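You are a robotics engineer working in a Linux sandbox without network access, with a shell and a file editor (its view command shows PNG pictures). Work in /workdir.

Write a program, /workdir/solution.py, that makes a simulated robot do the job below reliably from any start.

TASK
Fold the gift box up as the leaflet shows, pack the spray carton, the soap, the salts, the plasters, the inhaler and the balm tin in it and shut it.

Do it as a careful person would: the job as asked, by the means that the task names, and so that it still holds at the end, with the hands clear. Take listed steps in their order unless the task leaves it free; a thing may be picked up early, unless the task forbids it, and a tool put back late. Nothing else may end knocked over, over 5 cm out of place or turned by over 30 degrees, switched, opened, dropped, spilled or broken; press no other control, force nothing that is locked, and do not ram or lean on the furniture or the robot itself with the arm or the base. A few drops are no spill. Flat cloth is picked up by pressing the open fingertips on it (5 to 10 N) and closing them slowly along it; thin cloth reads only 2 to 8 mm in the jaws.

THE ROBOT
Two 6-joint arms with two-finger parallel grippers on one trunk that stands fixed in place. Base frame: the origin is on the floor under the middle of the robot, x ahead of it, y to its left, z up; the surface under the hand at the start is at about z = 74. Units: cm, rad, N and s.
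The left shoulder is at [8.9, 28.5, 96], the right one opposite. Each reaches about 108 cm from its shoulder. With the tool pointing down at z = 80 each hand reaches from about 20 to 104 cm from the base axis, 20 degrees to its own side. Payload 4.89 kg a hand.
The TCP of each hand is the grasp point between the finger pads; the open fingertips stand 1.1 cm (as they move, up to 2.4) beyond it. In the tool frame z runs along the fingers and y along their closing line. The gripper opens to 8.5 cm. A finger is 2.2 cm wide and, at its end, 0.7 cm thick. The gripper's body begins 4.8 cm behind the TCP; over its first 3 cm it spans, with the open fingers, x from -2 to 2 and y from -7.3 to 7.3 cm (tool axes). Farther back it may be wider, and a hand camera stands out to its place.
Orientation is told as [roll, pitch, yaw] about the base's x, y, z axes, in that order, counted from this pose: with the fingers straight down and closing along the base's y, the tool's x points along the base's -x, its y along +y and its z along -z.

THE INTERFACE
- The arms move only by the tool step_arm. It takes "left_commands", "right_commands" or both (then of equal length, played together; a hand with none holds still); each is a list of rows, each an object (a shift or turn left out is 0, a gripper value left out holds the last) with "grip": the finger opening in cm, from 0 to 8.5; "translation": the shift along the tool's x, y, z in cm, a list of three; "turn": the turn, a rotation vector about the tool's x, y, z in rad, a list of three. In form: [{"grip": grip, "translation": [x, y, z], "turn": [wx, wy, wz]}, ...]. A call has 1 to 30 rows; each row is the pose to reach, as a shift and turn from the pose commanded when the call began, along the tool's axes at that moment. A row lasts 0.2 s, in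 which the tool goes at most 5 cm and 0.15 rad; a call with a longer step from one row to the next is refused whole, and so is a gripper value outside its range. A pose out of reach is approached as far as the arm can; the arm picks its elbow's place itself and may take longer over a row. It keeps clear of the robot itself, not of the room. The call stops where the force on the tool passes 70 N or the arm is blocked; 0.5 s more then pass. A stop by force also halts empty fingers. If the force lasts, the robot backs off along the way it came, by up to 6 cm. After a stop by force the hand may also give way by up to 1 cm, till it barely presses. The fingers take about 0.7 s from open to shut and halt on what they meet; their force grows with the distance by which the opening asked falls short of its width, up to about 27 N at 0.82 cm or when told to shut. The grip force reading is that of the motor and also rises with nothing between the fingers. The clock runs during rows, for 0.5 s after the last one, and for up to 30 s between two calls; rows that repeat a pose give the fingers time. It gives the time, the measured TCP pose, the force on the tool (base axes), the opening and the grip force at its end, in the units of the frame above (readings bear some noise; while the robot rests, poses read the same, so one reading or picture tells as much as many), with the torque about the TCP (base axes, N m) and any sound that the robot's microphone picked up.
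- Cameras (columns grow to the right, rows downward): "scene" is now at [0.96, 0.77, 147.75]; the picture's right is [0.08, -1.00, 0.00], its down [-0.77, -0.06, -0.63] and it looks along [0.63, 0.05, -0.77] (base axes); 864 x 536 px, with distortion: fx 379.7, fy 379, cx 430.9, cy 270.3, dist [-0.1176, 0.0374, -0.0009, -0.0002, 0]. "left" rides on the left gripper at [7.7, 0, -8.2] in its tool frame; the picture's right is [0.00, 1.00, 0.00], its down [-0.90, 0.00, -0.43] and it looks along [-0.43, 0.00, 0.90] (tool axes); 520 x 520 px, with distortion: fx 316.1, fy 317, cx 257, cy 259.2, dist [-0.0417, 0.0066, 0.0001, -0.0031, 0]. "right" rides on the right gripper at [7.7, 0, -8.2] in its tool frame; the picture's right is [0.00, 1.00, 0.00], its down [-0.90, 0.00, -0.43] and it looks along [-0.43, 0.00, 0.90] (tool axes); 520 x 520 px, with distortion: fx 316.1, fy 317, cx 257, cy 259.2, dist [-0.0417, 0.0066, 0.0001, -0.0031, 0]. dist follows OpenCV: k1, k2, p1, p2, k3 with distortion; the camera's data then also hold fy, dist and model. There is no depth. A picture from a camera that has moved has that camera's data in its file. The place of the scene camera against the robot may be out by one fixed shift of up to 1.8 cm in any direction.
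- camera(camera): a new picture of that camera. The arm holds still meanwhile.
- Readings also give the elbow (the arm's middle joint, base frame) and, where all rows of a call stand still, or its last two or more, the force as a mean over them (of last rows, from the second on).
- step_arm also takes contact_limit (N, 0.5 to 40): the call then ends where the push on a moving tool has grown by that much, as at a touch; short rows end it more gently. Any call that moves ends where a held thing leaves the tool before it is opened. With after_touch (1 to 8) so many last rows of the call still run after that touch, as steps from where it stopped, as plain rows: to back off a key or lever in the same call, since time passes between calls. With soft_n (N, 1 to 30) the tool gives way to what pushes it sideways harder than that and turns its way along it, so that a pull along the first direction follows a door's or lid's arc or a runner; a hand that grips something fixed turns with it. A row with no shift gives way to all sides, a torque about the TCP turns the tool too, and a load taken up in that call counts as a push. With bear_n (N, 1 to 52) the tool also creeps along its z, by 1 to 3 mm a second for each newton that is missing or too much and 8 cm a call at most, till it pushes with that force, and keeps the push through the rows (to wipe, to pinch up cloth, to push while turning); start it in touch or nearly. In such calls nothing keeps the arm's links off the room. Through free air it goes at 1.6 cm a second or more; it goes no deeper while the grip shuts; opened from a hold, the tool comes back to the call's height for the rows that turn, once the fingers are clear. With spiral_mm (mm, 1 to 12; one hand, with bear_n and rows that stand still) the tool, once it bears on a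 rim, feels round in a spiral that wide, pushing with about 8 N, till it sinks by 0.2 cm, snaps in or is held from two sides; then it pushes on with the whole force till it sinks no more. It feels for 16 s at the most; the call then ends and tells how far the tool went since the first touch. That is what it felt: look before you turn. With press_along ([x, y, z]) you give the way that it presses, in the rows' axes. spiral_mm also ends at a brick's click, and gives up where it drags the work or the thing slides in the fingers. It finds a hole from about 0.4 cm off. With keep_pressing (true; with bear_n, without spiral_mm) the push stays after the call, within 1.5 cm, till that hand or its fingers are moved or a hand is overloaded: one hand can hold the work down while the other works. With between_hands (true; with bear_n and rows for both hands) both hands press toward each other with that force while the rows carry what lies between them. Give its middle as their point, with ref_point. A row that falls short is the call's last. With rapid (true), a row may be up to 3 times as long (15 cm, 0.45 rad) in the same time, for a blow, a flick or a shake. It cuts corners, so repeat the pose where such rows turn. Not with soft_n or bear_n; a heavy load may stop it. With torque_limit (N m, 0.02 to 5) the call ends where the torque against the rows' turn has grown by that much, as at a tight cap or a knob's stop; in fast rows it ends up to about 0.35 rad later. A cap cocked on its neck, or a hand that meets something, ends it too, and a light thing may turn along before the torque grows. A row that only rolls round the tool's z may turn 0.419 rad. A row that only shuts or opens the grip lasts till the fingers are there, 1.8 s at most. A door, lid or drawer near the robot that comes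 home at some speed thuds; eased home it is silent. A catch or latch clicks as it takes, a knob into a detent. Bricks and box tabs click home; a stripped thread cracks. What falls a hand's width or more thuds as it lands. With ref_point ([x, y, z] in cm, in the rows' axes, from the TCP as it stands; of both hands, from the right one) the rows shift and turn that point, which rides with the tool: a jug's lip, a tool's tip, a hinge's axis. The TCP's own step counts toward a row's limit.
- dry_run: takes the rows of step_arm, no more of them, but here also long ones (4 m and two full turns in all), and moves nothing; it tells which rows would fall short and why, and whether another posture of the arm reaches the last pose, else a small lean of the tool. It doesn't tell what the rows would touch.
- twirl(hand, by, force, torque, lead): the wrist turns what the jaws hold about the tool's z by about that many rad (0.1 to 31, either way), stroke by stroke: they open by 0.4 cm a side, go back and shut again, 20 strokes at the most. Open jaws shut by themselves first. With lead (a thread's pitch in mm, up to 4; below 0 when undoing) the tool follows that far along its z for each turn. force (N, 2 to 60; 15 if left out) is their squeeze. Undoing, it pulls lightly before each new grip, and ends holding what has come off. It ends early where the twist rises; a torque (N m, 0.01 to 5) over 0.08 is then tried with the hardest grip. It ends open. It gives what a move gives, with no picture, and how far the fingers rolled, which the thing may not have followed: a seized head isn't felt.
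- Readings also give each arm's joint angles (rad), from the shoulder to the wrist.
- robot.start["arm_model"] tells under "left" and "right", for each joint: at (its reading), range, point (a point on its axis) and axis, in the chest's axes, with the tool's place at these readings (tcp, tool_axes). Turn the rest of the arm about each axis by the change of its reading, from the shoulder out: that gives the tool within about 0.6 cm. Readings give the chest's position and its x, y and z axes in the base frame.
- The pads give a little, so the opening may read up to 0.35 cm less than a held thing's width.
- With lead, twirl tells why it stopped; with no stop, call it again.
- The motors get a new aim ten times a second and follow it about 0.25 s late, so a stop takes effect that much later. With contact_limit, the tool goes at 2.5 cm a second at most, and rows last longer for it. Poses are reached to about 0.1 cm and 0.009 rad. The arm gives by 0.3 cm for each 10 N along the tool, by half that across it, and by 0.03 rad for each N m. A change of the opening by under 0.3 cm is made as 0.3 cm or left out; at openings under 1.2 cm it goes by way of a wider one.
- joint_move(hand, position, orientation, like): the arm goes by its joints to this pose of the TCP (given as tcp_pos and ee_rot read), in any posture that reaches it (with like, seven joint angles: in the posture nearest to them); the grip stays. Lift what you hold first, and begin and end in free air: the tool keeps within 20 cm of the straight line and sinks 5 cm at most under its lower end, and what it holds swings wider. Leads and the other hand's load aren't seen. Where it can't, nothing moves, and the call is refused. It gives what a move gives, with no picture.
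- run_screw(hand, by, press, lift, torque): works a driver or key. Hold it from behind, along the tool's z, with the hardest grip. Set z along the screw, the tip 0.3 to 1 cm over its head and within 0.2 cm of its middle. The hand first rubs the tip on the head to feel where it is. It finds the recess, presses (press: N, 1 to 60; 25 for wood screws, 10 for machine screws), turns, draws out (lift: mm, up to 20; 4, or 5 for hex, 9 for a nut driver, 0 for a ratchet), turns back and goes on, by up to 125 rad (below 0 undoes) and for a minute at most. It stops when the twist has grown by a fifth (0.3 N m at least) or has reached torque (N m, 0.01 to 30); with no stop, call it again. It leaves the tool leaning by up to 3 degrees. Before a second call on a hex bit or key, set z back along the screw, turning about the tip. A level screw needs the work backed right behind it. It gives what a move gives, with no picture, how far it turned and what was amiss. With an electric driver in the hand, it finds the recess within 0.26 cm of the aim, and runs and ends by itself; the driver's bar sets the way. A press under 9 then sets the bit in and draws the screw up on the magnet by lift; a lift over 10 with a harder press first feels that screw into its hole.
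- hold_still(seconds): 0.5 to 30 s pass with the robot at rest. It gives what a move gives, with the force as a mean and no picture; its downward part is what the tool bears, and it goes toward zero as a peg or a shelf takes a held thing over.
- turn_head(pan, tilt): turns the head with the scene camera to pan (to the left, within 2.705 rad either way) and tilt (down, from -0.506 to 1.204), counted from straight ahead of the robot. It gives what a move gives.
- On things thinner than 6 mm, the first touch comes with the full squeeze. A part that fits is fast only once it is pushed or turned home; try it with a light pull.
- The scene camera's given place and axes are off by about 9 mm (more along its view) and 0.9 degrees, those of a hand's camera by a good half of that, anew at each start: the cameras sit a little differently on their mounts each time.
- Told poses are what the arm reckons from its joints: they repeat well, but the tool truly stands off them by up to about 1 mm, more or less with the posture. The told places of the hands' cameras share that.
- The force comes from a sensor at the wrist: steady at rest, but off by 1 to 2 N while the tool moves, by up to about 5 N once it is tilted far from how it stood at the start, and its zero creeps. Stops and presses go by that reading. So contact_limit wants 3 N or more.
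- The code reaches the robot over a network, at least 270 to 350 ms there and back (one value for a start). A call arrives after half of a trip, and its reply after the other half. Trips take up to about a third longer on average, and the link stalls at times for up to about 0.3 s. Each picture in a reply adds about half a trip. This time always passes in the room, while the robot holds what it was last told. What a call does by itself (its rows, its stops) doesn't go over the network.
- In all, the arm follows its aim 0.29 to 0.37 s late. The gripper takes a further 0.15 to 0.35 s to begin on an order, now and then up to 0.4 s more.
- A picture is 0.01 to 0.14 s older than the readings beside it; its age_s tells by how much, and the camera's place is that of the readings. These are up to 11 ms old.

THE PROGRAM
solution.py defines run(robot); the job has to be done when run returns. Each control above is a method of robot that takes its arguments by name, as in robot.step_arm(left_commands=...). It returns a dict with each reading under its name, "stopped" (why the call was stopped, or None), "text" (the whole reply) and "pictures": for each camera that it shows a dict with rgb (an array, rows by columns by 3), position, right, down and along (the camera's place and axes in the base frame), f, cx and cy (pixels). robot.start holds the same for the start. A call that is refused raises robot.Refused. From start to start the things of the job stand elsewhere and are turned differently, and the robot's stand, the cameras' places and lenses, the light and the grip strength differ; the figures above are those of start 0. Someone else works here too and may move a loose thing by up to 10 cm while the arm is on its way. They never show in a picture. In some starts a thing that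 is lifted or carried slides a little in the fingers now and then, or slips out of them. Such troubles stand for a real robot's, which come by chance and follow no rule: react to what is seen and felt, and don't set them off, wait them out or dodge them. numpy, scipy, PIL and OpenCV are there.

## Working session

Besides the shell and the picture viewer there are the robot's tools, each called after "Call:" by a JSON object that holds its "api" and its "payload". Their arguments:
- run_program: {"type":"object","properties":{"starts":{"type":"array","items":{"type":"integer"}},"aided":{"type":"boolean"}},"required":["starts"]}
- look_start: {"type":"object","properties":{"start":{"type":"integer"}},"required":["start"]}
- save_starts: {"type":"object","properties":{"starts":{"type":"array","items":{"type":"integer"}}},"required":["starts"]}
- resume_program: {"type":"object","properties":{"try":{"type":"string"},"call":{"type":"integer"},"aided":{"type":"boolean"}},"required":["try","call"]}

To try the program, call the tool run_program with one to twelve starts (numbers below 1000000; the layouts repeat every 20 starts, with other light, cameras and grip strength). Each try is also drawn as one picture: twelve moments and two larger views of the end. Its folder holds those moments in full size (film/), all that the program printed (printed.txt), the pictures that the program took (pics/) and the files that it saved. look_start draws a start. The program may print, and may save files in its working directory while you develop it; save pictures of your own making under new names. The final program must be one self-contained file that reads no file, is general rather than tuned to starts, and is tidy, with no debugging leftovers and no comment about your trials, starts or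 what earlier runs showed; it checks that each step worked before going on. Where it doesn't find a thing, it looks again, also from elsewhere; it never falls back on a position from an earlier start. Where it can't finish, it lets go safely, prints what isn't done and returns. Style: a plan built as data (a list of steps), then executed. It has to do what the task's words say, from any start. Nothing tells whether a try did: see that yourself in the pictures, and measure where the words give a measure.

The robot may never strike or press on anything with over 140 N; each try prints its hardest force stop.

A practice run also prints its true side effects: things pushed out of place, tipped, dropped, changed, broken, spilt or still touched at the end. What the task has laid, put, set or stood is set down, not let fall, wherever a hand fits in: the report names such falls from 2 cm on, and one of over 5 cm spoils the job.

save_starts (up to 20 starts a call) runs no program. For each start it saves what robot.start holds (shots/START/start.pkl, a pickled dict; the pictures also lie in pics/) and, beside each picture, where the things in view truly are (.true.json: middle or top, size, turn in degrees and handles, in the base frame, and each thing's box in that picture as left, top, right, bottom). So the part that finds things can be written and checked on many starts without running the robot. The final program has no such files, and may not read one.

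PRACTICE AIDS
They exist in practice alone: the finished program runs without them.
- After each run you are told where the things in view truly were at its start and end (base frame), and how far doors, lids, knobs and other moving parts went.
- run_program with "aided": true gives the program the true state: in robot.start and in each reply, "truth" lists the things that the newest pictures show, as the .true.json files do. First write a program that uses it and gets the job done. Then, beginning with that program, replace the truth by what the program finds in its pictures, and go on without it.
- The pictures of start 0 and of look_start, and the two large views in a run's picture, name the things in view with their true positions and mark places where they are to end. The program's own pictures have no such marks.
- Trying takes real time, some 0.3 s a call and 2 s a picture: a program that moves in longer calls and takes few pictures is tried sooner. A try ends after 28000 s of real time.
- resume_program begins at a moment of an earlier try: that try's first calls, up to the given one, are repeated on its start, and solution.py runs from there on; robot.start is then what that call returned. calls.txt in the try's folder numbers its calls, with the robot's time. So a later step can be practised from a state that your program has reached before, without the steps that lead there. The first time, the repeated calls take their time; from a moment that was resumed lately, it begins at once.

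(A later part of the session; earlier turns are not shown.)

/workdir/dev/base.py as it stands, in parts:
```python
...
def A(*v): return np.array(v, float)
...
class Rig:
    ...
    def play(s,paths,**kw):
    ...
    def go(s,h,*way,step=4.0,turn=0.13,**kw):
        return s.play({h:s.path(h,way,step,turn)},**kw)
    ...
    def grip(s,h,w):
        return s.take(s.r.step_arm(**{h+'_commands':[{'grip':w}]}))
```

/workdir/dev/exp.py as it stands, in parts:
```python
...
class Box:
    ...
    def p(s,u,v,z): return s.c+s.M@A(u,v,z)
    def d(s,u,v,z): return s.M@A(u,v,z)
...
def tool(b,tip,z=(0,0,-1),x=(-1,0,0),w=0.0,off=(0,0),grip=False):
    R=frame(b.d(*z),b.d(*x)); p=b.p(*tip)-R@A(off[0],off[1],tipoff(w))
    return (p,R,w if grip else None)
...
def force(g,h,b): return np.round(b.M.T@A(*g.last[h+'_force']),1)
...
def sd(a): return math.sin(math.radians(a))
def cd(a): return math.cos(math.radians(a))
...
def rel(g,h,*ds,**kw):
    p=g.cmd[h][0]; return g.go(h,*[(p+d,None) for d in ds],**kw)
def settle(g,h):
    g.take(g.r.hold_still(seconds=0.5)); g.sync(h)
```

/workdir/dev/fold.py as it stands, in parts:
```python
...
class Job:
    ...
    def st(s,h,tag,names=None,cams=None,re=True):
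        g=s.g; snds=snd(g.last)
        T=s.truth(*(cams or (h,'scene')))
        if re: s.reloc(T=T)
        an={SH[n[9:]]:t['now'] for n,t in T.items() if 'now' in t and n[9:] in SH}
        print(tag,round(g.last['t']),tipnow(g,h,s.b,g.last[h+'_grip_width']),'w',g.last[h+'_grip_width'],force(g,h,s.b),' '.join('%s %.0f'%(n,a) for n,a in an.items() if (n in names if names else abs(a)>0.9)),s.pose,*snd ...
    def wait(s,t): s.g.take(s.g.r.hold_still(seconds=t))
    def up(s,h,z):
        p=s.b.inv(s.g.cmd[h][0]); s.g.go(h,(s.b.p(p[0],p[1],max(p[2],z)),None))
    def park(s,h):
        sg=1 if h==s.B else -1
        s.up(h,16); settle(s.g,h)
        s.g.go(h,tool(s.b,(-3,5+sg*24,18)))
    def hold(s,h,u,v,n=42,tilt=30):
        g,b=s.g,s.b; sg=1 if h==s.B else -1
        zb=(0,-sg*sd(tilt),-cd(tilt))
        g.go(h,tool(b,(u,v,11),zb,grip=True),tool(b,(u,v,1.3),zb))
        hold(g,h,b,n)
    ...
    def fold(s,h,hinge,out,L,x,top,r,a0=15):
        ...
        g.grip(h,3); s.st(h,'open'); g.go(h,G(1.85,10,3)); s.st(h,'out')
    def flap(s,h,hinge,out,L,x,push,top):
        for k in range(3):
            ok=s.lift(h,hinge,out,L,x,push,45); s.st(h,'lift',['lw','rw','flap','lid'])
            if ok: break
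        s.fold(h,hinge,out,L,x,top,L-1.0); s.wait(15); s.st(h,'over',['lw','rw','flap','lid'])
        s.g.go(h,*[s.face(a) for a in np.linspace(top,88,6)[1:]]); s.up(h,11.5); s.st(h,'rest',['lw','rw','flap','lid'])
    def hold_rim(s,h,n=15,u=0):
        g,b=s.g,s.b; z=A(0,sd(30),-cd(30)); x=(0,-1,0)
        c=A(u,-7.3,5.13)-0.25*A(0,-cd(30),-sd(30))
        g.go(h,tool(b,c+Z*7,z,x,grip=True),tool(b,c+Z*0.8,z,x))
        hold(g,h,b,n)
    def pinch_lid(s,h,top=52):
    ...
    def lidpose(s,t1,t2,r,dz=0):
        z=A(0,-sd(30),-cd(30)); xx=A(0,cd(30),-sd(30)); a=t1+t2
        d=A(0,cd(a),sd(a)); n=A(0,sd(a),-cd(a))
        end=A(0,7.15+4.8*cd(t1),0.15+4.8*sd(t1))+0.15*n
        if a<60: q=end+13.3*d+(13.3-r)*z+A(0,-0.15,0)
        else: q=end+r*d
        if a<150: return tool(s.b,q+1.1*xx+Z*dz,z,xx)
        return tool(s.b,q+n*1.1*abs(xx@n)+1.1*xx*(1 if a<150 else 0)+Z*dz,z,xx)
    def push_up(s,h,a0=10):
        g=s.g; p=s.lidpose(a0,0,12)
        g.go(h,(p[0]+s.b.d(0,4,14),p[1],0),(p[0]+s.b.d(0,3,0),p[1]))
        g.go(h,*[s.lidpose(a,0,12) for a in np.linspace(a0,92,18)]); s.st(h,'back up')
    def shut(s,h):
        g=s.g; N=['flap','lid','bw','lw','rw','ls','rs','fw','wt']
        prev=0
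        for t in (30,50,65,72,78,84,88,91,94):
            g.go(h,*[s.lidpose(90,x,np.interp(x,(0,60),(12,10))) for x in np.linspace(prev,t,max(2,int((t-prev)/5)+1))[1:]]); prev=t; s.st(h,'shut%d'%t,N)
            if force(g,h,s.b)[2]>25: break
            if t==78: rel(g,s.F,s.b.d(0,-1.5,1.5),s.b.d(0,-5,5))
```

```bash
cd /workdir; ls runs; cat runs/031_start0/calls.txt | tail -70 | cut -c1-150; dev/lg; cat dev/vis.py
```

```text
002_start0
003_start0
004_start0
005_start0
006_start0
007_start0
008_start0
009_start0
010_start0
011_start0
012_start0
013_start0
014_start0
015_start0
016_start0
017_start0
018_start0
019_start0
020_start0
021_start0
022_start0
023_start0
024_start0
025_start0
026_start0
027_start0
028_start0
029_start0
030_start0
031_start0
234 477.0 s camera
235 477.5 s camera
236 479.1 s step_arm
237 480.5 s hold_still
238 484.1 s step_arm
239 484.4 s camera
240 485.0 s camera
241 485.6 s camera
242 487.4 s step_arm
243 488.8 s hold_still
244 492.6 s step_arm
245 494.6 s step_arm
246 495.0 s camera
247 495.5 s camera
248 497.7 s step_arm
249 499.5 s step_arm
250 500.0 s camera
251 500.6 s camera
252 504.2 s step_arm
253 510.0 s hold_still
254 510.4 s camera
255 511.0 s camera
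256 513.3 s step_arm
257 514.9 s step_arm
258 516.4 s step_arm
259 516.8 s camera
260 517.3 s camera
261 519.1 s step_arm
262 524.1 s step_arm
263 528.8 s step_arm
264 529.2 s camera
265 529.8 s camera
266 532.2 s step_arm
267 532.6 s camera
268 533.1 s camera
269 535.2 s step_arm
270 535.5 s camera
271 536.1 s camera
272 537.9 s step_arm
273 538.2 s camera
274 538.8 s camera
275 540.2 s step_arm
276 540.6 s camera
277 541.3 s camera
278 542.8 s step_arm
279 543.1 s camera
280 543.7 s camera
281 545.6 s step_arm
282 546.8 s step_arm
283 547.3 s camera
284 547.8 s camera
285 549.4 s step_arm
286 549.8 s camera
287 550.3 s camera
288 551.8 s step_arm
289 552.1 s camera
290 552.7 s camera
291 554.1 s step_arm
292 554.5 s camera
293 555.1 s camera
294 566.1 s hold_still
295 567.9 s step_arm
296 568.3 s camera
297 568.8 s camera
298 570.2 s step_arm
299 571.6 s hold_still
300 575.3 s step_arm
301 596.2 s hold_still
302 596.7 s camera
303 597.2 s camera
== 031_start0
start 484 [-0.03 16.48  0.38] w 0.0 [ 0.4 -6.2 42.8] rw 102 lw 102 flap 104 rbe 92 ls 89 rs 89 iw 97 ([54.8, 14.8, 74.2], 8.0, 0)
rim 495 [-0.02 -7.04  5.17] w 0.0 [-1.1 -4.  14.7] wt 82 fw 90 iw 97 rs 89 ls 89 rbe 92 lbe 92 flap 104 ([54.7, 14.8, 74.1], 7.5, 0)
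pinch 500 [-0.09 24.97  1.27] w 0.31 [-0.3 -0.1  1.1] flap 103 lid -0 ([54.7, 14.8, 74.1], 7.5, 0)
raised 510 [-0.29 17.35 15.32] w 0.29 [ 0.5 -0.5 -1.7] flap 81 lid 12 ([54.8, 14.8, 74.2], 8.0, 0)
let go 516 [-0.36 19.66 10.64] w 3.0 [-0.2 -2.7 -2.3] flap 104 lid 0 ([54.9, 14.8, 74.1], 8.6, 0)
back up 529 [ 0.05  7.7  16.39] w 0.0 [0.7 1.4 0.8] wt 82 flap 104 fw 90 iw 97 lid 10 lw 102 rw 102 rs 89 ls 89 bw 84 ([54.9, 14.8, 74.3], 8.6, 2)
shut30 532 [ 0.03  2.75 14.03] w 0.0 [1.1 1.2 2.3] wt 82 fw 90 flap 104 lid 29 lw 102 rw 102 rs 89 ls 89 ([54.9, 14.8, 74.2], 8.6, 0)
shut50 535 [ 0.03  0.27 11.18] w 0.0 [1.2 1.  2.5] wt 82 lid 49 fw 90 flap 104 lw 102 rw 102 bw 91 rs 89 ([54.9, 14.8, 74.1], 8.6, 0)
shut65 538 [ 0.07 -1.83  9.46] w 0.0 [0.5 1.7 2.1] wt 82 flap 104 lid 64 fw 90 lw 102 rw 102 bw 91 ls 89 ([54.9, 14.8, 74.2], 8.6, 0)
shut72 540 [ 0.05 -2.23  8.44] w 0.0 [0.7 1.  2.1] wt 82 flap 104 lid 71 fw 90 lw 102 rw 102 bw 91 ls 89 ([54.9, 14.8, 74.1], 8.6, 0)
shut78 543 [ 0.08 -2.55  7.54] w 0.0 [0.7 1.1 2. ] wt 82 flap 103 lid 78 fw 90 lw 102 rw 102 bw 91 ls 89 rs 89 ([54.9, 14.8, 74.1], 8.6, 0)
shut84 547 [ 0.07 -2.79  6.62] w 0.0 [0.3 0.9 2. ] lid 84 flap 103 wt 82 fw 90 lw 102 rw 102 bw 91 ls 89 rs 89 ([54.9, 14.8, 74.1], 8.6, 0)
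shut88 549 [ 0.1  -2.76  6.01] w 0.0 [0.2 1.3 2.5] lid 87 wt 82 flap 103 fw 90 lw 102 rw 102 bw 91 ls 89 rs 89 ([54.9, 14.9, 74.1], 8.6, 0)
shut91 552 [ 0.09 -2.84  5.53] w 0.0 [0.4 1.4 2.8] lid 90 wt 82 flap 103 fw 90 lw 102 bw 91 rw 102 ls 89 rs 89 ([54.9, 14.9, 74.1], 8.6, 0)
shut94 554 [ 0.09 -2.92  5.14] w 0.0 [0.5 1.2 4. ] lid 93 wt 82 flap 103 fw 90 bw 91 lw 102 rw 102 ls 90 rs 90 ([54.9, 14.9, 74.1], 8.6, 0)
free 568 [ 0.03 -2.79 13.96] w 0.0 [ 0.5 -0.   0.7] flap 103 lid 60 wt 82 fw 90 iw 97 lw 102 rw 102 bw 80 ls 90 rs 90 lbe 89 ([54.9, 15.0, 74.1], 8.6, 0)
free 596 [ 0.05 -2.8  13.94] w 0.0 [0.6 0.6 0.9] flap 103 lid 60 wt 82 lw 102 rw 102 iw 97 fw 90 bw 80 ls 90 ([54.9, 15.0, 74.1], 8.6, 0)
import json,numpy as np,cv2
from PIL import Image
def load(path):
    d=json.load(open(path.replace('.png','.json'))); d={k:(np.array(v) if isinstance(v,list) else v) for k,v in d.items()}
    d['rgb']=np.array(Image.open(path).convert('RGB')); return d
def project(c,P):
    P=np.asarray(P,float)-c['position']
    z=P@c['along']; x=P@c['right']/z; y=P@c['down']/z
    k1,k2,p1,p2,k3=c['dist']; r=x*x+y*y; f=1+k1*r+k2*r*r+k3*r**3
    u=x*f+2*p1*x*y+p2*(r+2*x*x); v=y*f+p1*(r+2*y*y)+2*p2*x*y
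    uv=np.stack([c['f']*u+c['cx'],c['fy']*v+c['cy']],-1)
    uv[(z<0.5)|(r>2.2)]=-1000
    return uv
def rect(c,o,ex,ey,xr,yr,res):
    xs=np.arange(xr[0],xr[1],res); ys=np.arange(yr[0],yr[1],res)
    P=np.asarray(o)+xs[None,:,None]*np.asarray(ex)+ys[:,None,None]*np.asarray(ey)
    uv=project(c,P).astype(np.float32)
    return cv2.remap(c['rgb'],uv[...,0],uv[...,1],cv2.INTER_CUBIC)
def sheet(ims,cols,out,scale=1):
    ims=[Image.fromarray(i) if isinstance(i,np.ndarray) else (Image.open(i).convert('RGB') if isinstance(i,str) else i) for i in ims]
    w=max(i.width for i in ims);h=max(i.height for i in ims)
    W=Image.new('RGB',(w*cols,h*((len(ims)+cols-1)//cols)))
    for k,i in enumerate(ims): W.paste(i,(w*(k%cols),h*(k//cols)))
    if scale!=1: W=W.resize((int(W.width*scale),int(W.height*scale)),Image.LANCZOS)
    W.save(out)
```

```bash
cd /workdir; cat shots/0/pics/000_scene.true.json | head -c 6000; ls shots/0 shots/0/pics runs/031_start0
```

```text
{"time_s": 0.0, "things": [{"name": "gift box", "centre": [54.3, 14.7, 74.1], "size": [19.3, 14.3, 0.3], "yaw": -172.0, "tilt": 0, "foot_top_z": [74.0, 74.3], "box": [364, 256, 428, 325]}, {"name": "spray carton", "centre": [39.7, 43.0, 75.6], "size": [8.2, 3.3, 3.3], "yaw": 90.0, "tilt": 0, "foot_top_z": [74.0, 77.3], "box": [237, 317, 282, 340]}, {"name": "gift box inside", "top": [54.3, 14.5, 74.3], "size": [16.6, 10.6], "yaw": -172.0}, {"name": "soap", "centre": [82.0, 25.3, 75.0], "size": [5.5, 3.6, 2.0], "yaw": -8.0, "tilt": 0, "foot_top_z": [74.0, 76.0], "box": [363, 197, 382, 216]}, {"name": "salts", "centre": [50.3, -37.2, 75.1], "size": [4.5, 3.2, 2.2], "yaw": -161.0, "tilt": 0, "foot_top_z": [74.0, 76.2], "box": [608, 301, 634, 325]}, {"name": "plasters", "centre": [45.7, -17.8, 74.8], "size": [6.0, 3.4, 1.7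], "yaw": 130.0, "tilt": 0, "foot_top_z": [74.0, 75.7], "box": [523, 312, 554, 340]}, {"name": "inhaler", "centre": [60.1, -35.5, 75.1], "size": [7.2, 2.2, 2.2], "yaw": -140.0, "tilt": 0, "foot_top_z": [74.0, 76.2], "box": [589, 265, 621, 293]}, {"name": "balm tin", "centre": [73.9, 22.7, 74.9], "size": [3.7, 3.7, 1.8], "yaw": 73.0, "tilt": 0, "foot_top_z": [74.0, 75.8], "box": [370, 220, 385, 234]}, {"name": "box leaflet", "centre": [81.9, -7.6, 87.3], "size": [42.0, 19.3, 26.5], "yaw": -88.0, "tilt": 0, "foot_top_z": [74.0, 100.5], "box": [411, 116, 588, 242]}, {"name": "gift box lid flap", "centre": [57.8, -12.3, 74.1], "handles": [[58.0, -13.5, 74.1]], "moves": "turns", "axis": [-0.99, -0.13, 0.0], "pivot": [57.6, -10.3, 74.1], "now": 0.0, "shut_open": [90.0, 0.0], "box": [497, 256, 525, 314]}, {"name": "gift box left front ear", "centre": [64.9, 25.9, 74.1], "handles": [[63.7, 28.1, 74.1]], "moves": "turns", "axis": [0.99, 0.13, 0.0], "pivot": [65.4, 23.1, 74.1], "now": -0.0, "shut_open": [90.0, 0.0], "box": [346, 245, 371, 260]}, {"name": "gift box lid", "centre": [56.7, -3.8, 74.1], "moves": "turns", "axis": [-0.99, -0.13, 0.0], "pivot": [55.8, 2.8, 74.1], "now": 0.0, "shut_open": [90.0, 0.0], "box": [444, 254, 509, 319]}, {"name": "gift box inner wall", "centre": [52.3, 29.6, 74.1], "handles": [[52.1, 31.1, 74.1]], "moves": "turns", "axis": [0.99, 0.13, 0.0], "pivot": [52.6, 27.2, 74.1], "now": 0.0, "shut_open": [90.0, 0.0], "box": [319, 261, 348, 324]}, {"name": "gift box left lid wing", "centre": [67.7, -2.6, 74.1], "handles": [[69.2, -3.5, 74.1]], "moves": "turns", "axis": [0.13, -0.99, 0.0], "pivot": [65.8, -2.6, 74.1], "now": 0.0, "shut_open": [90.0, 0.0], "box": [447, 244, 493, 257]}, {"name": "gift box wall top", "centre": [52.6, 26.9, 74.1], "moves": "turns",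 "axis": [0.99, 0.13, 0.0], "pivot": [52.7, 26.6, 74.1], "now": -0.0, "shut_open": [90.0, 0.0], "box": [339, 261, 349, 324]}, {"name": "wooden tray", "centre": [55.0, 61.8, 75.5], "size": [24.0, 30.8, 3.0], "yaw": -90.0, "tilt": 0, "foot_top_z": [74.0, 77.0], "box": [159, 221, 279, 330]}]}runs/031_start0:
calls.txt
film
film.png
log.txt
pics
printed.txt
solution.py

shots/0:
pics
start.pkl

shots/0/pics:
000_left.json
000_left.png
000_left.true.json
000_right.json
000_right.png
000_right.true.json
000_scene.json
000_scene.png
000_scene.true.json
```

```bash
cd /workdir; cat > dev/t1.py <<'EOF'
def run(robot):
    g=Rig(robot); F,B='left','right'
    j=Job(g,F,B); N=['flap','lid','bw','lw','rw','ls','rs','fw','wt']
    j.st(B,'start',N)
    for k in range(5):
        rel(g,B,-Z*0.25); j.st(B,'down',N)
        if force(g,B,j.b)[2]>25: break
    j.wait(3); j.st(B,'held',N)
    j.up(B,16); j.st(B,'free',N); j.wait(10); j.st(B,'free',N)
EOF
dev/mk
```

```text
(no output)
```

Call:
{"api": "resume_program", "payload": {"try": "031_start0", "call": 293, "aided": true}}

```text
start 0: the program ran to its end; ended at 589 s after 27 calls; force stops 0; side effects: gift box lid is still touched; picture: runs/032_start0/film.png
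truly, at the start (base frame, cm): gift box middle [54.3, 14.7, 74.1], turned -172.0 degrees; spray carton middle [39.7, 43.0, 75.6], turned 90.0 degrees; gift box inside top [54.3, 14.5, 74.3], turned -172.0 degrees; soap middle [82.0, 25.3, 75.0], turned -8.0 degrees; salts middle [50.3, -37.2, 75.1], turned -161.0 degrees; plasters middle [45.7, -17.8, 74.8], turned 130.0 degrees; inhaler middle [60.1, -35.5, 75.1], turned -140.0 degrees; balm tin middle [73.9, 22.7, 74.9], turned 73.0 degrees; box leaflet middle [81.9, -7.6, 87.3], turned -88.0 degrees; gift box lid flap middle [57.8, -12.3, 74.1], turned to 0.0 degrees (shut 90.0, open 0.0); gift box left front ear middle [64.9, 25.9, 74.1], turned to -0.0 degrees (shut 90.0, open 0.0); gift box lid middle [56.7, -3.8, 74.1], turned to 0.0 degrees (shut 90.0, open 0.0); gift box inner wall middle [52.3, 29.6, 74.1], turned to 0.0 degrees (shut 90.0, open 0.0); gift box left lid wing middle [67.7, -2.6, 74.1], turned to 0.0 degrees (shut 90.0, open 0.0); gift box wall top middle [52.6, 26.9, 74.1], turned to -0.0 degrees (shut 90.0, open 0.0); wooden tray middle [55.0, 61.8, 75.5], turned -90.0 degrees
truly, at the end (base frame, cm): gift box middle [54.9, 14.9, 74.1], turned -172.0 degrees; spray carton middle [39.7, 43.0, 75.6], turned 90.0 degrees; soap middle [82.0, 25.3, 75.0], turned -8.0 degrees; salts middle [50.3, -37.2, 75.1], turned -161.0 degrees; plasters middle [45.7, -17.8, 74.8], turned 130.0 degrees; inhaler middle [60.1, -35.5, 75.1], turned -140.0 degrees; balm tin middle [73.9, 22.7, 74.9], turned 73.0 degrees; gift box lid flap middle [54.5, 18.1, 85.5], turned to 103.6 degrees (shut 90.0, open 0.0); gift box lid middle [55.4, 12.2, 83.1], turned to 60.5 degrees (shut 90.0, open 0.0); gift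 box wall top middle [53.9, 21.7, 79.0], turned to 81.8 degrees (shut 90.0, open 0.0); gift box front wall middle [53.9, 22.0, 76.6], turned to 89.5 degrees (shut 90.0, open 0.0); gift box inner wall middle [54.0, 21.3, 76.7], turned to 97.3 degrees (shut 90.0, open 0.0); gift box right lid wing middle [46.4, 12.2, 81.9], turned to 102.5 degrees (shut 90.0, open 0.0); gift box left lid wing middle [63.9, 14.8, 81.9], turned to 102.3 degrees (shut 90.0, open 0.0); gift box back wall middle [56.1, 7.5, 76.5], turned to 80.3 degrees (shut 90.0, open 0.0); gift box right side middle [45.4, 13.5, 76.6], turned to 89.7 degrees (shut 90.0, open 0.0)
truly, parts that move: gift box lid flap turns from 90 (shut) to 0 (open) degrees: 0 at the start, 0 to 115.5 on the way, 103.6 at the end; gift box left front ear turns from 90 (shut) to 0 (open) degrees: -0 at the start, -0 to -0 on the way, -0 at the end; gift box lid turns from 90 (shut) to 0 (open) degrees: 0 at the start, 0 to 93.3 on the way, 60.5 at the end; gift box inner wall turns from 90 (shut) to 0 (open) degrees: 0 at the start, 0 to 97.3 on the way, 97.3 at the end; gift box left lid wing turns from 90 (shut) to 0 (open) degrees: 0 at the start, 0 to 102.8 on the way, 102.3 at the end; gift box wall top turns from 90 (shut) to 0 (open) degrees: -0 at the start, -0 to 81.8 on the way, 81.8 at the end; gift box back wall turns from 90 (shut) to 0 (open) degrees: -0.2 at the start, -0.2 to 90.6 on the way, 80.3 at the end; gift box right lid wing turns from 90 (shut) to 0 (open) degrees: 102.5 at the start, 102.4 to 102.9 on the way, 102.5 at the end
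```

```bash
cd /workdir; dev/lg; dev/ls_ all 0:12 4 0.7
```

```text
== 032_start0
start 555 [ 0.12 -2.9   5.13] w 0.0 [0.7 1.3 3.7] lid 93 wt 82 flap 103 fw 90 bw 91 lw 102 rw 102 ls 90 rs 90 ([54.9, 14.9, 74.1], 8.6, 0)
down 558 [ 0.11 -2.9   5.11] w 0.0 [-1.3  1.   9.5] lid 93 wt 82 flap 103 fw 90 bw 91 lw 102 rw 102 ls 90 rs 90 ([54.9, 14.9, 74.1], 8.6, 0)
down 561 [ 0.12 -2.9   5.09] w 0.0 [ 0.1  1.1 13.1] lid 93 wt 82 flap 104 fw 90 bw 91 lw 102 rw 102 ls 90 rs 90 ([54.9, 14.9, 74.1], 8.6, 0)
down 563 [ 0.12 -2.9   5.07] w 0.0 [-3.3  1.6 17.2] lid 93 wt 82 flap 104 fw 90 bw 91 lw 102 rw 102 ls 90 rs 90 ([54.9, 14.9, 74.1], 8.6, 0)
down 565 [ 0.03 -2.92  5.06] w 0.0 [-1.7  2.  23. ] lid 93 wt 82 flap 105 fw 90 bw 91 lw 102 rw 102 ls 90 rs 90 ([55.0, 14.9, 74.1], 8.6, 0)
down 568 [ 0.03 -2.93  5.04] w 0.0 [-2.7  2.3 27.3] lid 93 wt 82 flap 106 fw 90 bw 91 lw 102 rw 102 ls 90 rs 90 ([55.0, 14.9, 74.1], 8.6, 0)
held 573 [ 0.01 -2.83  5.02] w 0.0 [-2.8  2.  26.5] lid 93 wt 82 flap 108 fw 90 bw 91 lw 103 rw 103 ls 90 rs 90 ([55.0, 15.0, 74.1], 8.6, 0)
free 576 [ 0.01 -2.87 13.78] w 0.0 [0.3 0.2 0.1] flap 104 lid 60 wt 82 fw 90 rw 102 lw 102 bw 80 rs 90 ls 90 ([54.9, 14.9, 74.1], 8.6, 0)
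free 588 [ 0.03 -2.87 13.78] w 0.0 [ 0.4 -0.   0.1] flap 104 lid 60 wt 82 fw 90 rw 102 lw 102 bw 80 rs 90 ([54.9, 14.9, 74.1], 8.6, 0)
20
```

```bash
cd /workdir; cat runs/029_start0/solution.py | sed -n '/^def run/,$p'
```

```text
def run(robot):
    g=Rig(robot); F,B='left','right'
    j=Job(g,F,B); j.st(F,'start')
    g.go(F,tool(j.b,(0,-6.0,5.8)),tool(j.b,(0,-6.0,4.6)),step=1); j.st(F,'press')
    j.park(F); j.park(B)
    g.go(F,tool(j.b,(0,10,16),(0,sd(30),-cd(30))))
    j.hold(F,0,16.5); j.st(F,'held')
    j.flap(B,(9.2,19),(1,0),3.92,(-1,0,0),14,172)
    j.flap(B,(-9.2,19),(-1,0),3.92,(-1,0,0),14,172)
    g.go(B,tool(j.b,(-5,30,12),x=(-1,1,0)))
    j.flap(B,(0,25.25),(0,1),3.95,(0,1,0),17,178)
    j.park(B)
```

```bash
cd /workdir; python3 - <<'EOF'
import re
s=open('dev/fold.py').read()
s=s.replace("def flap(s,h,hinge,out,L,x,push,top):","def flap(s,h,hinge,out,L,x,push,top,wait=15):")
s=s.replace("s.fold(h,hinge,out,L,x,top,L-1.0); s.wait(15);","s.fold(h,hinge,out,L,x,top,L-1.0); s.wait(wait);")
s=s.replace("s.g.go(h,*[s.face(a) for a in np.linspace(top,88,6)[1:]]); s.up(h,11.5); s.st(h,'rest',['lw'","s.g.go(h,*[s.face(a) for a in np.linspace(top,min(88,top*0.5-5),6)[1:]]); s.up(h,11.5); s.st(h,'rest',['lw'")
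open('dev/fold.py','w').write(s)
EOF
cat > dev/t1.py <<'EOF'
def run(robot):
    g=Rig(robot); F,B='left','right'
    j=Job(g,F,B); j.st(F,'start')
    g.go(F,tool(j.b,(0,-6.0,5.8)),tool(j.b,(0,-6.0,4.6)),step=1); j.st(F,'press')
    j.park(F); j.park(B)
    g.go(F,tool(j.b,(0,10,16),(0,sd(30),-cd(30))))
    j.hold(F,0,16.5); j.st(F,'held')
    j.flap(B,(9.2,19),(1,0),3.92,(-1,0,0),18,125,0.5)
    j.flap(B,(-9.2,19),(-1,0),3.92,(-1,0,0),18,125,0.5)
    g.go(B,tool(j.b,(-5,30,12),x=(-1,1,0)))
    j.flap(B,(0,25.25),(0,1),3.95,(0,1,0),17,175,15)
    j.park(B)
    j.up(F,14); settle(g,F); j.hold_rim(F); j.st(F,'rim')
    j.pinch_lid(B); j.up(B,24); j.push_up(B); j.shut(B)
    j.wait(2); j.up(B,16); j.st(B,'free'); j.park(F); j.wait(20); j.st(B,'free')
EOF
dev/mk
```

```text
(no output)
```

Call:
{"api": "resume_program", "payload": {"try": "028_start0", "call": 166, "aided": true}}

```text
start 0: the program ran to its end; ended at 560 s after 134 calls; force stops 0; side effects: gift box lid is still touched; picture: runs/033_start0/film.png
truly, at the start (base frame, cm): gift box middle [54.3, 14.7, 74.1], turned -172.0 degrees; spray carton middle [39.7, 43.0, 75.6], turned 90.0 degrees; gift box inside top [54.3, 14.5, 74.3], turned -172.0 degrees; soap middle [82.0, 25.3, 75.0], turned -8.0 degrees; salts middle [50.3, -37.2, 75.1], turned -161.0 degrees; plasters middle [45.7, -17.8, 74.8], turned 130.0 degrees; inhaler middle [60.1, -35.5, 75.1], turned -140.0 degrees; balm tin middle [73.9, 22.7, 74.9], turned 73.0 degrees; box leaflet middle [81.9, -7.6, 87.3], turned -88.0 degrees; gift box lid flap middle [57.8, -12.3, 74.1], turned to 0.0 degrees (shut 90.0, open 0.0); gift box left front ear middle [64.9, 25.9, 74.1], turned to -0.0 degrees (shut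 90.0, open 0.0); gift box lid middle [56.7, -3.8, 74.1], turned to 0.0 degrees (shut 90.0, open 0.0); gift box inner wall middle [52.3, 29.6, 74.1], turned to 0.0 degrees (shut 90.0, open 0.0); gift box left lid wing middle [67.7, -2.6, 74.1], turned to 0.0 degrees (shut 90.0, open 0.0); gift box wall top middle [52.6, 26.9, 74.1], turned to -0.0 degrees (shut 90.0, open 0.0); wooden tray middle [55.0, 61.8, 75.5], turned -90.0 degrees
truly, at the end (base frame, cm): gift box middle [54.8, 15.9, 74.1], turned -173.0 degrees; spray carton middle [39.7, 43.0, 75.6], turned 90.0 degrees; soap middle [82.0, 25.3, 75.0], turned -8.0 degrees; salts middle [50.3, -37.2, 75.1], turned -161.0 degrees; plasters middle [45.7, -17.8, 74.8], turned 130.0 degrees; inhaler middle [60.1, -35.5, 75.1], turned -140.0 degrees; balm tin middle [73.9, 22.7, 74.9], turned 73.0 degrees; gift box lid flap middle [54.5, 18.0, 85.7], turned to 102.1 degrees (shut 90.0, open 0.0); gift box lid middle [55.2, 12.1, 83.1], turned to 68.8 degrees (shut 90.0, open 0.0); gift box wall top middle [53.9, 22.7, 79.0], turned to 78.3 degrees (shut 90.0, open 0.0); gift box left lid wing middle [66.1, 13.7, 83.2], turned to 1.5 degrees (shut 90.0, open 0.0); gift box right lid wing middle [44.3, 11.0, 83.2], turned to 1.5 degrees (shut 90.0, open 0.0); gift box inner wall middle [54.0, 22.3, 76.7], turned to 100.7 degrees (shut 90.0, open 0.0); gift box front wall middle [53.9, 23.0, 76.6], turned to 89.5 degrees (shut 90.0, open 0.0); gift box back wall middle [55.8, 7.9, 76.4], turned to 70.0 degrees (shut 90.0, open 0.0); gift box left side middle [64.4, 17.1, 76.6], turned to 89.0 degrees (shut 90.0, open 0.0)
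truly, parts that move: gift box lid flap turns from 90 (shut) to 0 (open) degrees: 0 at the start, 0 to 170.3 on the way, 102.1 at the end; gift box left front ear turns from 90 (shut) to 0 (open) degrees: -0 at the start, -0 to -0 on the way, -0 at the end; gift box lid turns from 90 (shut) to 0 (open) degrees: 0 at the start, -0.1 to 89.2 on the way, 68.8 at the end; gift box inner wall turns from 90 (shut) to 0 (open) degrees: 0 at the start, 0 to 100.8 on the way, 100.7 at the end; gift box left lid wing turns from 90 (shut) to 0 (open) degrees: 0 at the start, -18.7 to 123.2 on the way, 1.5 at the end; gift box wall top turns from 90 (shut) to 0 (open) degrees: -0 at the start, -0 to 81.7 on the way, 78.3 at the end; gift box back wall turns from 90 (shut) to 0 (open) degrees: 0.3 at the start, -0.2 to 91.8 on the way, 70 at the end; gift box right back ear turns from 90 (shut) to 0 (open) degrees: 92.2 at the start, 92.1 to 119.6 on the way, 114.4 at the end
```

```bash
cd /workdir; dev/lg
```

```text
== 033_start0
start 329 [-0.01 -6.63  9.77] w 0.0 [ 0.6  0.5 -0.5] wt 82 rbe 92 lbe 92 iw 97 fw 90 rs 89 ls 89 ([54.7, 14.8, 74.1], 7.5, 0)
press 333 [ 0.05 -5.86  4.84] w 0.0 [0.8 3.6 5.6] wt 82 iw 97 fw 90 rbe 92 lbe 92 rfe 90 rs 89 ([54.7, 14.8, 74.1], 7.5, 0)
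held 352 [ 0.06 16.43  0.39] w 0.0 [-7.3 -7.6 38.9] rbe 92 rs 89 ls 89 iw 97 ([54.6, 14.8, 74.1], 7.5, 0)
  lifted [(0.81, (25.6), (7.8)), ((0.51), (16.8), (11.4)), ((0.56), (13.9), (11.1)), ((0.72), (13.9), (10.5))]
lift 366 [14.98 19.04  2.29] w 0.0 [-0.9 -0.6 -0.2] lid 0 lw 19 rw 0 flap 0 ([54.6, 14.8, 74.2], 7.5, 0)
over 374 [ 8.85 18.93  2.68] w 0.0 [3.9 0.  0.2] lw 123 lid 0 rw 0 flap 0 ([54.6, 14.7, 74.2], 7.5, 0)
rest 379 [11.98 19.    9.18] w 0.0 [-0.5 -0.6 -0.9] lid 0 lw 69 rw 0 flap 0 ([54.6, 14.7, 74.2], 7.5, 0)
  lifted [(0.81, (13.1), (2.3)), ((1.0), (16.6), (7.3)), ((1.06), (18.8), (9.5)), ((1.03), (20.6), (11.1))]
lift 392 [-15.48  18.99   2.07] w 0.0 [-0.3 -1.  -0.5] lid 0 rw 10 lw 69 flap 0 ([55.0, 14.8, 74.2], 8.0, 0)
over 400 [-8.91 19.08  2.68] w 0.0 [-5.  -0.7 -0.2] rw 124 lid 0 lw 69 flap 0 ([55.0, 14.8, 74.2], 8.0, 0)
rest 405 [-12.02  19.08   9.18] w 0.0 [-0.3 -0.8 -1.1] lid 0 rw 69 lw 69 flap 0 ([55.0, 14.8, 74.2], 8.0, 0)
  lifted [(0.77, (20.1), (2.7)), ((0.64), (14.4), (6.7)), ((0.74), (18.3), (7.3)), ((0.69), (16.6), (7.1))]
lift 420 [ 0.07 31.06  2.34] w 0.0 [-0.2 -1.  -0.3] lid 0 flap 16 rw 69 lw 69 ([54.9, 14.8, 74.2], 8.0, 0)
over 443 [-0.01 23.44  0.8 ] w 0.0 [-0.1 -1.   2.8] flap 170 lid 0 rw 69 lw 69 ([54.9, 14.8, 74.2], 8.0, 0)
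rest 447 [-0.03 26.94  9.2 ] w 0.0 [ 0.1 -0.8 -1. ] lid 0 flap 102 rw 69 lw 69 ([54.9, 14.8, 74.2], 8.0, 0)
rim 464 [ 0.03 -7.11  5.13] w 0.0 [-0.6 -4.1 14.3] wt 82 fw 90 iw 97 rs 89 ls 89 rbe 92 lbe 92 flap 102 ([54.8, 14.8, 74.1], 8.0, 0)
pinch 469 [ 0.02 24.97  1.3 ] w 0.29 [-0.6 -1.3 -0.2] flap 103 lid -0 ([54.8, 14.8, 74.1], 8.0, 0)
raised 480 [ 0.22 17.39 15.32] w 0.29 [ 0.3 -0.8 -1.5] flap 81 lid 13 ([54.8, 14.8, 74.2], 7.5, 1)
let go 486 [ 0.07 19.59 10.75] w 3.0 [-0.5 -1.9 -2.2] flap 103 lid 0 ([54.8, 14.7, 74.1], 7.5, 0)
back up 500 [ 0.09  7.73 16.47] w 0.0 [1.1 1.3 0.1] wt 82 flap 103 fw 90 iw 97 lid 10 lw 69 rw 69 rs 89 ls 89 bw 83 ([54.8, 14.7, 74.4], 7.5, 2)
shut30 503 [ 0.03  2.76 14.19] w 0.0 [-0.1  1.5  2.2] wt 82 fw 90 flap 103 lid 29 lw 69 rw 69 rs 89 ls 89 ([54.8, 14.7, 74.2], 7.5, 0)
shut50 506 [ 0.12  0.61 12.33] w 0.0 [-2.6 12.6 21.8] wt 82 lid 42 fw 90 flap 103 lw 64 rw 64 bw 91 rs 89 ([54.8, 14.7, 74.2], 7.5, 1)
shut65 509 [ 0.02 -1.3  10.58] w 0.0 [4.5 3.4 3.4] wt 78 flap 102 lid 62 fw 90 rw 23 lw 23 bw 92 ([54.9, 14.7, 74.2], 7.5, 0)
shut72 511 [ 0.   -2.25  8.58] w 0.0 [-0.2  3.2  3.2] wt 78 flap 102 lid 69 fw 90 bw 91 lw 13 rw 13 ls 89 ([54.9, 14.7, 74.1], 7.5, 0)
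shut78 514 [ 0.03 -2.51  7.88] w 0.0 [-0.4  3.2  3.5] wt 78 flap 102 lid 75 fw 90 bw 91 lw 6 rw 6 ls 89 rs 89 ([54.9, 14.7, 74.1], 7.5, 0)
shut84 517 [ 0.04 -2.62  6.79] w 0.0 [1.  1.  4.4] lid 82 flap 102 wt 78 fw 90 bw 91 lw -4 ls 88 rw -4 rs 88 ([54.9, 14.8, 74.1], 7.5, 0)
shut88 520 [ 0.07 -2.69  6.23] w 0.0 [0.5 1.8 4.1] lid 86 flap 102 wt 78 fw 90 bw 91 ls 88 lw -10 rs 88 rw -10 ([54.9, 14.9, 74.1], 7.5, 0)
shut91 522 [ 0.11 -2.74  5.89] w 0.0 [-0.5  2.7  7.4] lid 88 wt 78 flap 102 fw 90 bw 91 ls 89 lw -16 rs 89 rw -16 ([54.9, 15.0, 74.1], 7.5, 0)
shut94 524 [ 0.16 -2.73  5.62] w 0.0 [ 2.  -0.2  8.5] lid 89 wt 78 flap 102 fw 90 bw 91 ls 89 rs 89 lw -19 rw -19 ([54.9, 15.1, 74.1], 7.5, 0)
free 530 [ 0.01 -1.93 14.05] w 0.0 [1.1 0.6 0.1] flap 102 lid 68 wt 78 fw 90 iw 101 lw 1 rw 2 bw 71 ls 89 rs 89 lbe 92 ([54.8, 15.9, 74.1], 6.9, 0)
free 558 [ 0.02 -1.94 14.07] w 0.0 [0.7 0.5 1. ] flap 102 lid 69 wt 78 lw 2 rw 2 iw 101 fw 90 bw 70 ls 89 ([54.8, 15.9, 74.1], 6.9, 0)
```

```bash
cd /workdir; cat dev/outl.py | head -60; dev/ls_ film 0:12 4 0.6 033; ls runs/033_start0/pics | wc -l; ls runs/0*/pics | grep -c png
```

```text
from vis import *
import glob,math
from scipy.optimize import least_squares
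from scipy.spatial.transform import Rotation as Rot
fs=sorted(glob.glob('../runs/010_start0/pics/*_right.png'))[1:]+sorted(glob.glob('../runs/003_start0/pics/*_right.png'))[7:15]
a=math.radians(7.54); U=np.array([math.cos(a),math.sin(a),0]); V=np.array([U[1],-U[0],0]); c0=np.array([54.26,14.68,74.0])
def green(rgb):
    f=cv2.GaussianBlur(rgb.astype(np.float32),(0,0),0.7); return (f[...,1]-f[...,0])/(f[...,1]+f[...,0]+8)
data=[]
for x in fs:
    c=load(x); g=green(c['rgb']); G=cv2.resize(g,None,fx=3,fy=3,interpolation=cv2.INTER_LINEAR)
    m=(G>0.07).astype(np.uint8); cs,_=cv2.findContours(m,cv2.RETR_LIST,cv2.CHAIN_APPROX_NONE)
    p=np.concatenate([k[:,0] for k in cs if len(k)>100])[::6].astype(float); p=(p+0.5)/3-0.5
    ok=(p.min(1)>4)&(p[:,0]<515)&(p[:,1]<290); p=p[ok]
    K=np.array([[c['f'],0,c['cx']],[0,c['fy'],c['cy']],[0,0,1]])
    n=cv2.undistortPoints(p[:,None],K,np.array(c['dist'],float))[:,0]
    data.append((c,np.column_stack([n,np.ones(len(n))])))
def back(x,z=0.27):
    out=[]
    for c,n in data:
        R=np.column_stack([c['right'],c['down'],c['along']]); o=c['position']+R@x[:3]; d=n@(R@Rot.from_rotvec(x[3:6]).as_matrix()).T
        P=o+d*((74+z-o[2])/d[:,2])[:,None]-c0; out.append(np.column_stack([P@U,P@V]))
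    return out
half=np.array([(0,-17.05),(3.6,-17.05),(3.7,-17.35),(6.8,-17.35),(6.9,-17.05),(9.0,-17.05),(9.5,-11.98),(9.8,-11.98),(9.8,-7.2),(9.9,-7.2),(9.9,-12.65),(13.2,-12.65),(14.3,-10.7),(14.3,-6.85),(14.5,-6.85),(14.5,6.85),(14.3,6.85),(14.3,10.3),(13.2,12.2),(9.9,12.2),(9.9,6.9),(9.65,6.9),(9.65,11.95),(9.2,11.95),(9.2,12.55),(10.2,12.9),(11.3,13.9),(12.3,15.3),(13.1,17.0),(13.1,23.1),(9.2,24.6),(9.2,25.25),(8.7,25.25),(7.6,29.15),(0,29.15)])
def dist(P,h):
    P=np.column_stack([abs(P[:,0]),P[:,1]]); a=h[:-1];e=h[1:]-a
    t=np.clip(((P[:,None]-a)*e).sum(-1)/(e*e).sum(-1),0,1); D=np.linalg.norm(P[:,None]-a-t[...,None]*e,axis=-1); return D.min(1)
x=np.zeros(6)
for s in (0.5,0.15,0.06):
    x=least_squares(lambda x:dist(np.concatenate(back(x)),half),x,loss='cauchy',f_scale=s,x_scale=[1,1,1,.02,.02,.02]).x; print(x[:3].round(2),np.degrees(x[3:]).round(2))
P=np.concatenate(back(x)); res=0.03
im=np.full((520,1600,3),255,np.uint8); T=lambda p:(int((p[1]+18)/res),int(abs(p[0])/res))
for v in range(-18,31): cv2.line(im,T((0,v)),T((15.5,v)),(230,230,230)); cv2.putText(im,str(v),T((0.5,v)),0,0.35,(0,0,0))
for u in range(0,16): cv2.line(im,T((u,-18)),T((u,30)),(230,230,230)); cv2.putText(im,str(u),T((u,0)),0,0.35,(0,0,0))
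cv2.polylines(im,[np.array([T(p) for p in half])],False,(0,200,0))
for p in P:
    q=T(p)
    if 0<=q[0]<1600 and q[1]<520: im[q[1],q[0]]=(255,0,0) if p[0]>0 else (0,0,255)
Image.fromarray(im).save('/tmp/a.png')
P=np.column_stack([abs(P[:,0]),P[:,1]])
for i in range(len(half)-1):
    a=half[i];e=half[i+1]-a;L=np.linalg.norm(e);e=e/L;t=(P-a)@e;n=(P-a)@np.array([e[1],-e[0]]);m=(t>0.1*L)&(t<0.9*L)&(abs(n)<0.3)
    if m.sum()>10 and L>0.9: k=np.polyfit(t[m],n[m],1); print(a,half[i+1],m.sum(),round(k[1],2),round(k[1]+k[0]*L,2),round(np.median(n[m]),2))
12
116
916
```

View /workdir/start0/pics/000_right.png

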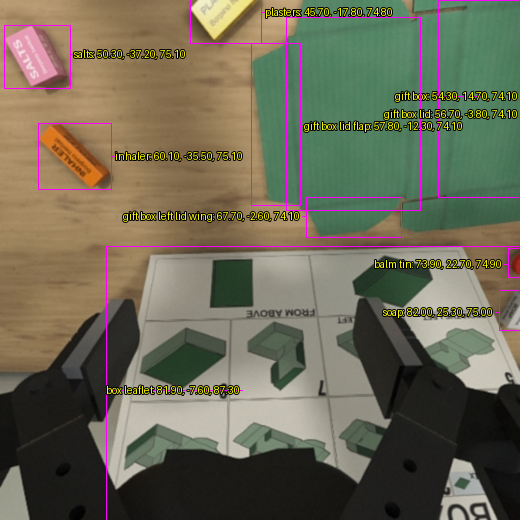

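```bash
cd /workdir
cat >> dev/fold.py <<'EOF'
    def pinch2(s,h,top=88,fl=57):
        g=s.g
        def P(t,w,grip=False,back=0):
            tilt=min(t+fl-90,42)
            hinge=A(0,7.15+18.1*cd(t),0.15+18.1*sd(t)); d=A(0,cd(90+tilt),sd(90+tilt))
            return tool(s.b,hinge+d*(1.6+back),-d,w=w,grip=grip)
        g.go(h,P(0,2.5,True,8),P(0,2.5)); g.grip(h,0); s.st(h,'pinch',['flap','lid','bw'])
        g.go(h,*[P(t,0.3) for t in np.linspace(0,top,19)[1:]]); s.wait(5); s.st(h,'raised',['flap','lid','bw'])
        g.go(h,*[P(t,0.3) for t in np.linspace(top,45,9)[1:]]); g.grip(h,3)
        g.go(h,P(45,3,back=6)); s.st(h,'let go',['flap','lid','bw'])
    def corner(s,v,z):
        zz=A(0,sd(30),-cd(30))
        return tool(s.b,A(0,v,z)-1.1*A(0,cd(30),sd(30)),zz,(0,-1,0))
    def shut2(s,h):
        g=s.g; F=s.F; N=['flap','lid','bw','lw','rw','ls','rs','fw','wt']
        L=lambda t: s.lidpose(90,t,np.interp(t,(0,60),(12,10)))
        def C(t,a,r=3.0):
            return s.corner(7.15-13.3*sd(t)+r*cd(a)-0.15*abs(sd(a)),4.95+13.3*cd(t)+r*sd(a)+0.15*abs(cd(a)))
        g.go(h,*[L(x) for x in np.linspace(0,52,11)[1:]]); s.st(h,'52',N)
        g.go(F,s.corner(-8,7),s.corner(-11.5,9),s.corner(-11.5,13))
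        g.go(h,*[L(x) for x in (56,60,64)]); s.st(h,'64',N)
        g.go(F,C(64,185),*[C(64,a) for a in np.linspace(195,258,8)]); s.st(F,'bent',N)
        ts=np.linspace(64,78,7)[1:]
        g.play({h:[L(t) for t in ts],F:[C(t,np.interp(t,(64,78),(258,267)),np.interp(t,(64,78),(3.0,2.0))) for t in ts]}); s.st(F,'in',N); s.st(h,'in',N)
        g.go(F,s.corner(-9,7),s.corner(-12,12)); s.st(h,'alone',N)
        for t in (84,90,94,96):
            g.go(h,L(t)); s.st(h,'shut%d'%t,N)
EOF
cat > dev/t1.py <<'EOF'
def run(robot):
    g=Rig(robot); F,B='left','right'
    j=Job(g,F,B); j.st(F,'start')
    g.go(F,tool(j.b,(0,-6.0,5.8)),tool(j.b,(0,-6.0,4.6)),step=1); j.st(F,'press')
    j.park(F); j.park(B)
    g.go(F,tool(j.b,(0,10,16),(0,sd(30),-cd(30))))
    j.hold(F,0,16.5); j.st(F,'held')
    j.flap(B,(9.2,19),(1,0),3.92,(-1,0,0),18,174,0.5)
    j.flap(B,(-9.2,19),(-1,0),3.92,(-1,0,0),18,174,0.5)
    g.go(B,tool(j.b,(-5,30,12),x=(-1,1,0)))
    j.flap(B,(0,25.25),(0,1),3.95,(0,1,0),17,103,0.5)
    j.park(B)
    j.up(F,14); settle(g,F); j.hold_rim(F); j.st(F,'rim')
    j.pinch2(B); j.up(B,28); j.push_up(B,35); j.shut2(B)
    j.wait(2); j.up(B,16); j.st(B,'free'); j.park(F); j.wait(20); j.st(B,'free')
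EOF
python3 - <<'EOF'
s=open('/workdir/dev/fold.py').read()
s=s.replace("g.go(h,(p[0]+s.b.d(0,4,14),p[1],0),(p[0]+s.b.d(0,3,0),p[1]))","g.go(h,(p[0]+s.b.d(0,5,14),p[1],0),(p[0]+s.b.d(0,3,0),p[1]))")
open('/workdir/dev/fold.py','w').write(s)
EOF
dev/mk
```

```text
(no output)
```

Call:
{"api": "resume_program", "payload": {"try": "028_start0", "call": 166, "aided": true}}

```text
start 0: the program ran to its end; ended at 553 s after 136 calls; force stops 2, the hardest at 95 N; side effects: gift box lid is still touched; picture: runs/034_start0/film.png
truly, at the start (base frame, cm): gift box middle [54.3, 14.7, 74.1], turned -172.0 degrees; spray carton middle [39.7, 43.0, 75.6], turned 90.0 degrees; gift box inside top [54.3, 14.5, 74.3], turned -172.0 degrees; soap middle [82.0, 25.3, 75.0], turned -8.0 degrees; salts middle [50.3, -37.2, 75.1], turned -161.0 degrees; plasters middle [45.7, -17.8, 74.8], turned 130.0 degrees; inhaler middle [60.1, -35.5, 75.1], turned -140.0 degrees; balm tin middle [73.9, 22.7, 74.9], turned 73.0 degrees; box leaflet middle [81.9, -7.6, 87.3], turned -88.0 degrees; gift box lid flap middle [57.8, -12.3, 74.1], turned to 0.0 degrees (shut 90.0, open 0.0); gift box left front ear middle [64.9, 25.9, 74.1], turned to -0.0 degrees (shut 90.0, open 0.0); gift box lid middle [56.7, -3.8, 74.1], turned to 0.0 degrees (shut 90.0, open 0.0); gift box inner wall middle [52.3, 29.6, 74.1], turned to 0.0 degrees (shut 90.0, open 0.0); gift box left lid wing middle [67.7, -2.6, 74.1], turned to 0.0 degrees (shut 90.0, open 0.0); gift box wall top middle [52.6, 26.9, 74.1], turned to -0.0 degrees (shut 90.0, open 0.0); wooden tray middle [55.0, 61.8, 75.5], turned -90.0 degrees
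truly, at the end (base frame, cm): gift box middle [51.8, 37.0, 74.1], turned -165.0 degrees; spray carton middle [38.9, 45.5, 75.6], turned 98.0 degrees; gift box lid middle [52.9, 33.2, 83.7], turned to 58.0 degrees (shut 90.0, open 0.0); gift box lid flap middle [51.2, 39.3, 88.8], turned to 44.2 degrees (shut 90.0, open 0.0); gift box right lid wing middle [43.8, 32.3, 82.7], turned to 96.7 degrees (shut 90.0, open 0.0); gift box left lid wing middle [61.2, 37.0, 82.7], turned to 96.7 degrees (shut 90.0, open 0.0); gift box back wall middle [53.9, 29.5, 76.5], turned to 74.0 degrees (shut 90.0, open 0.0); gift box right back ear middle [46.9, 28.6, 76.6], turned to 88.8 degrees (shut 90.0, open 0.0); gift box left back ear middle [60.4, 32.3, 76.6], turned to 88.7 degrees (shut 90.0, open 0.0); gift box wall top middle [50.0, 43.7, 79.0], turned to 87.1 degrees (shut 90.0, open 0.0); gift box right side middle [42.5, 34.5, 76.6], turned to 89.0 degrees (shut 90.0, open 0.0); gift box left side middle [61.2, 39.6, 76.6], turned to 89.0 degrees (shut 90.0, open 0.0); gift box inner wall middle [50.1, 43.3, 76.6], turned to 92.1 degrees (shut 90.0, open 0.0); gift box front wall middle [49.9, 44.0, 76.6], turned to 89.4 degrees (shut 90.0, open 0.0); wooden tray middle [55.0, 61.8, 75.5], turned -90.0 degrees; massage stick middle [50.0, 82.1, 74.9], turned -90.0 degrees
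truly, parts that move: gift box lid flap turns from 90 (shut) to 0 (open) degrees: 0 at the start, 0 to 98.9 on the way, 44.2 at the end; gift box left front ear turns from 90 (shut) to 0 (open) degrees: -0 at the start, -0 to 89.6 on the way, 89.6 at the end; gift box lid turns from 90 (shut) to 0 (open) degrees: 0 at the start, -0.1 to 85.8 on the way, 58 at the end; gift box inner wall turns from 90 (shut) to 0 (open) degrees: 0 at the start, 0 to 97.4 on the way, 92.1 at the end; gift box left lid wing turns from 90 (shut) to 0 (open) degrees: 0 at the start, 0 to 171.3 on the way, 96.7 at the end; gift box wall top turns from 90 (shut) to 0 (open) degrees: -0 at the start, -0 to 87.1 on the way, 87.1 at the end; gift box back wall turns from 90 (shut) to 0 (open) degrees: 0.3 at the start, -0.2 to 90.6 on the way, 74 at the end; gift box right back ear turns from 90 (shut) to 0 (open) degrees: 92.2 at the start, 88.8 to 92.2 on the way, 88.8 at the end
```

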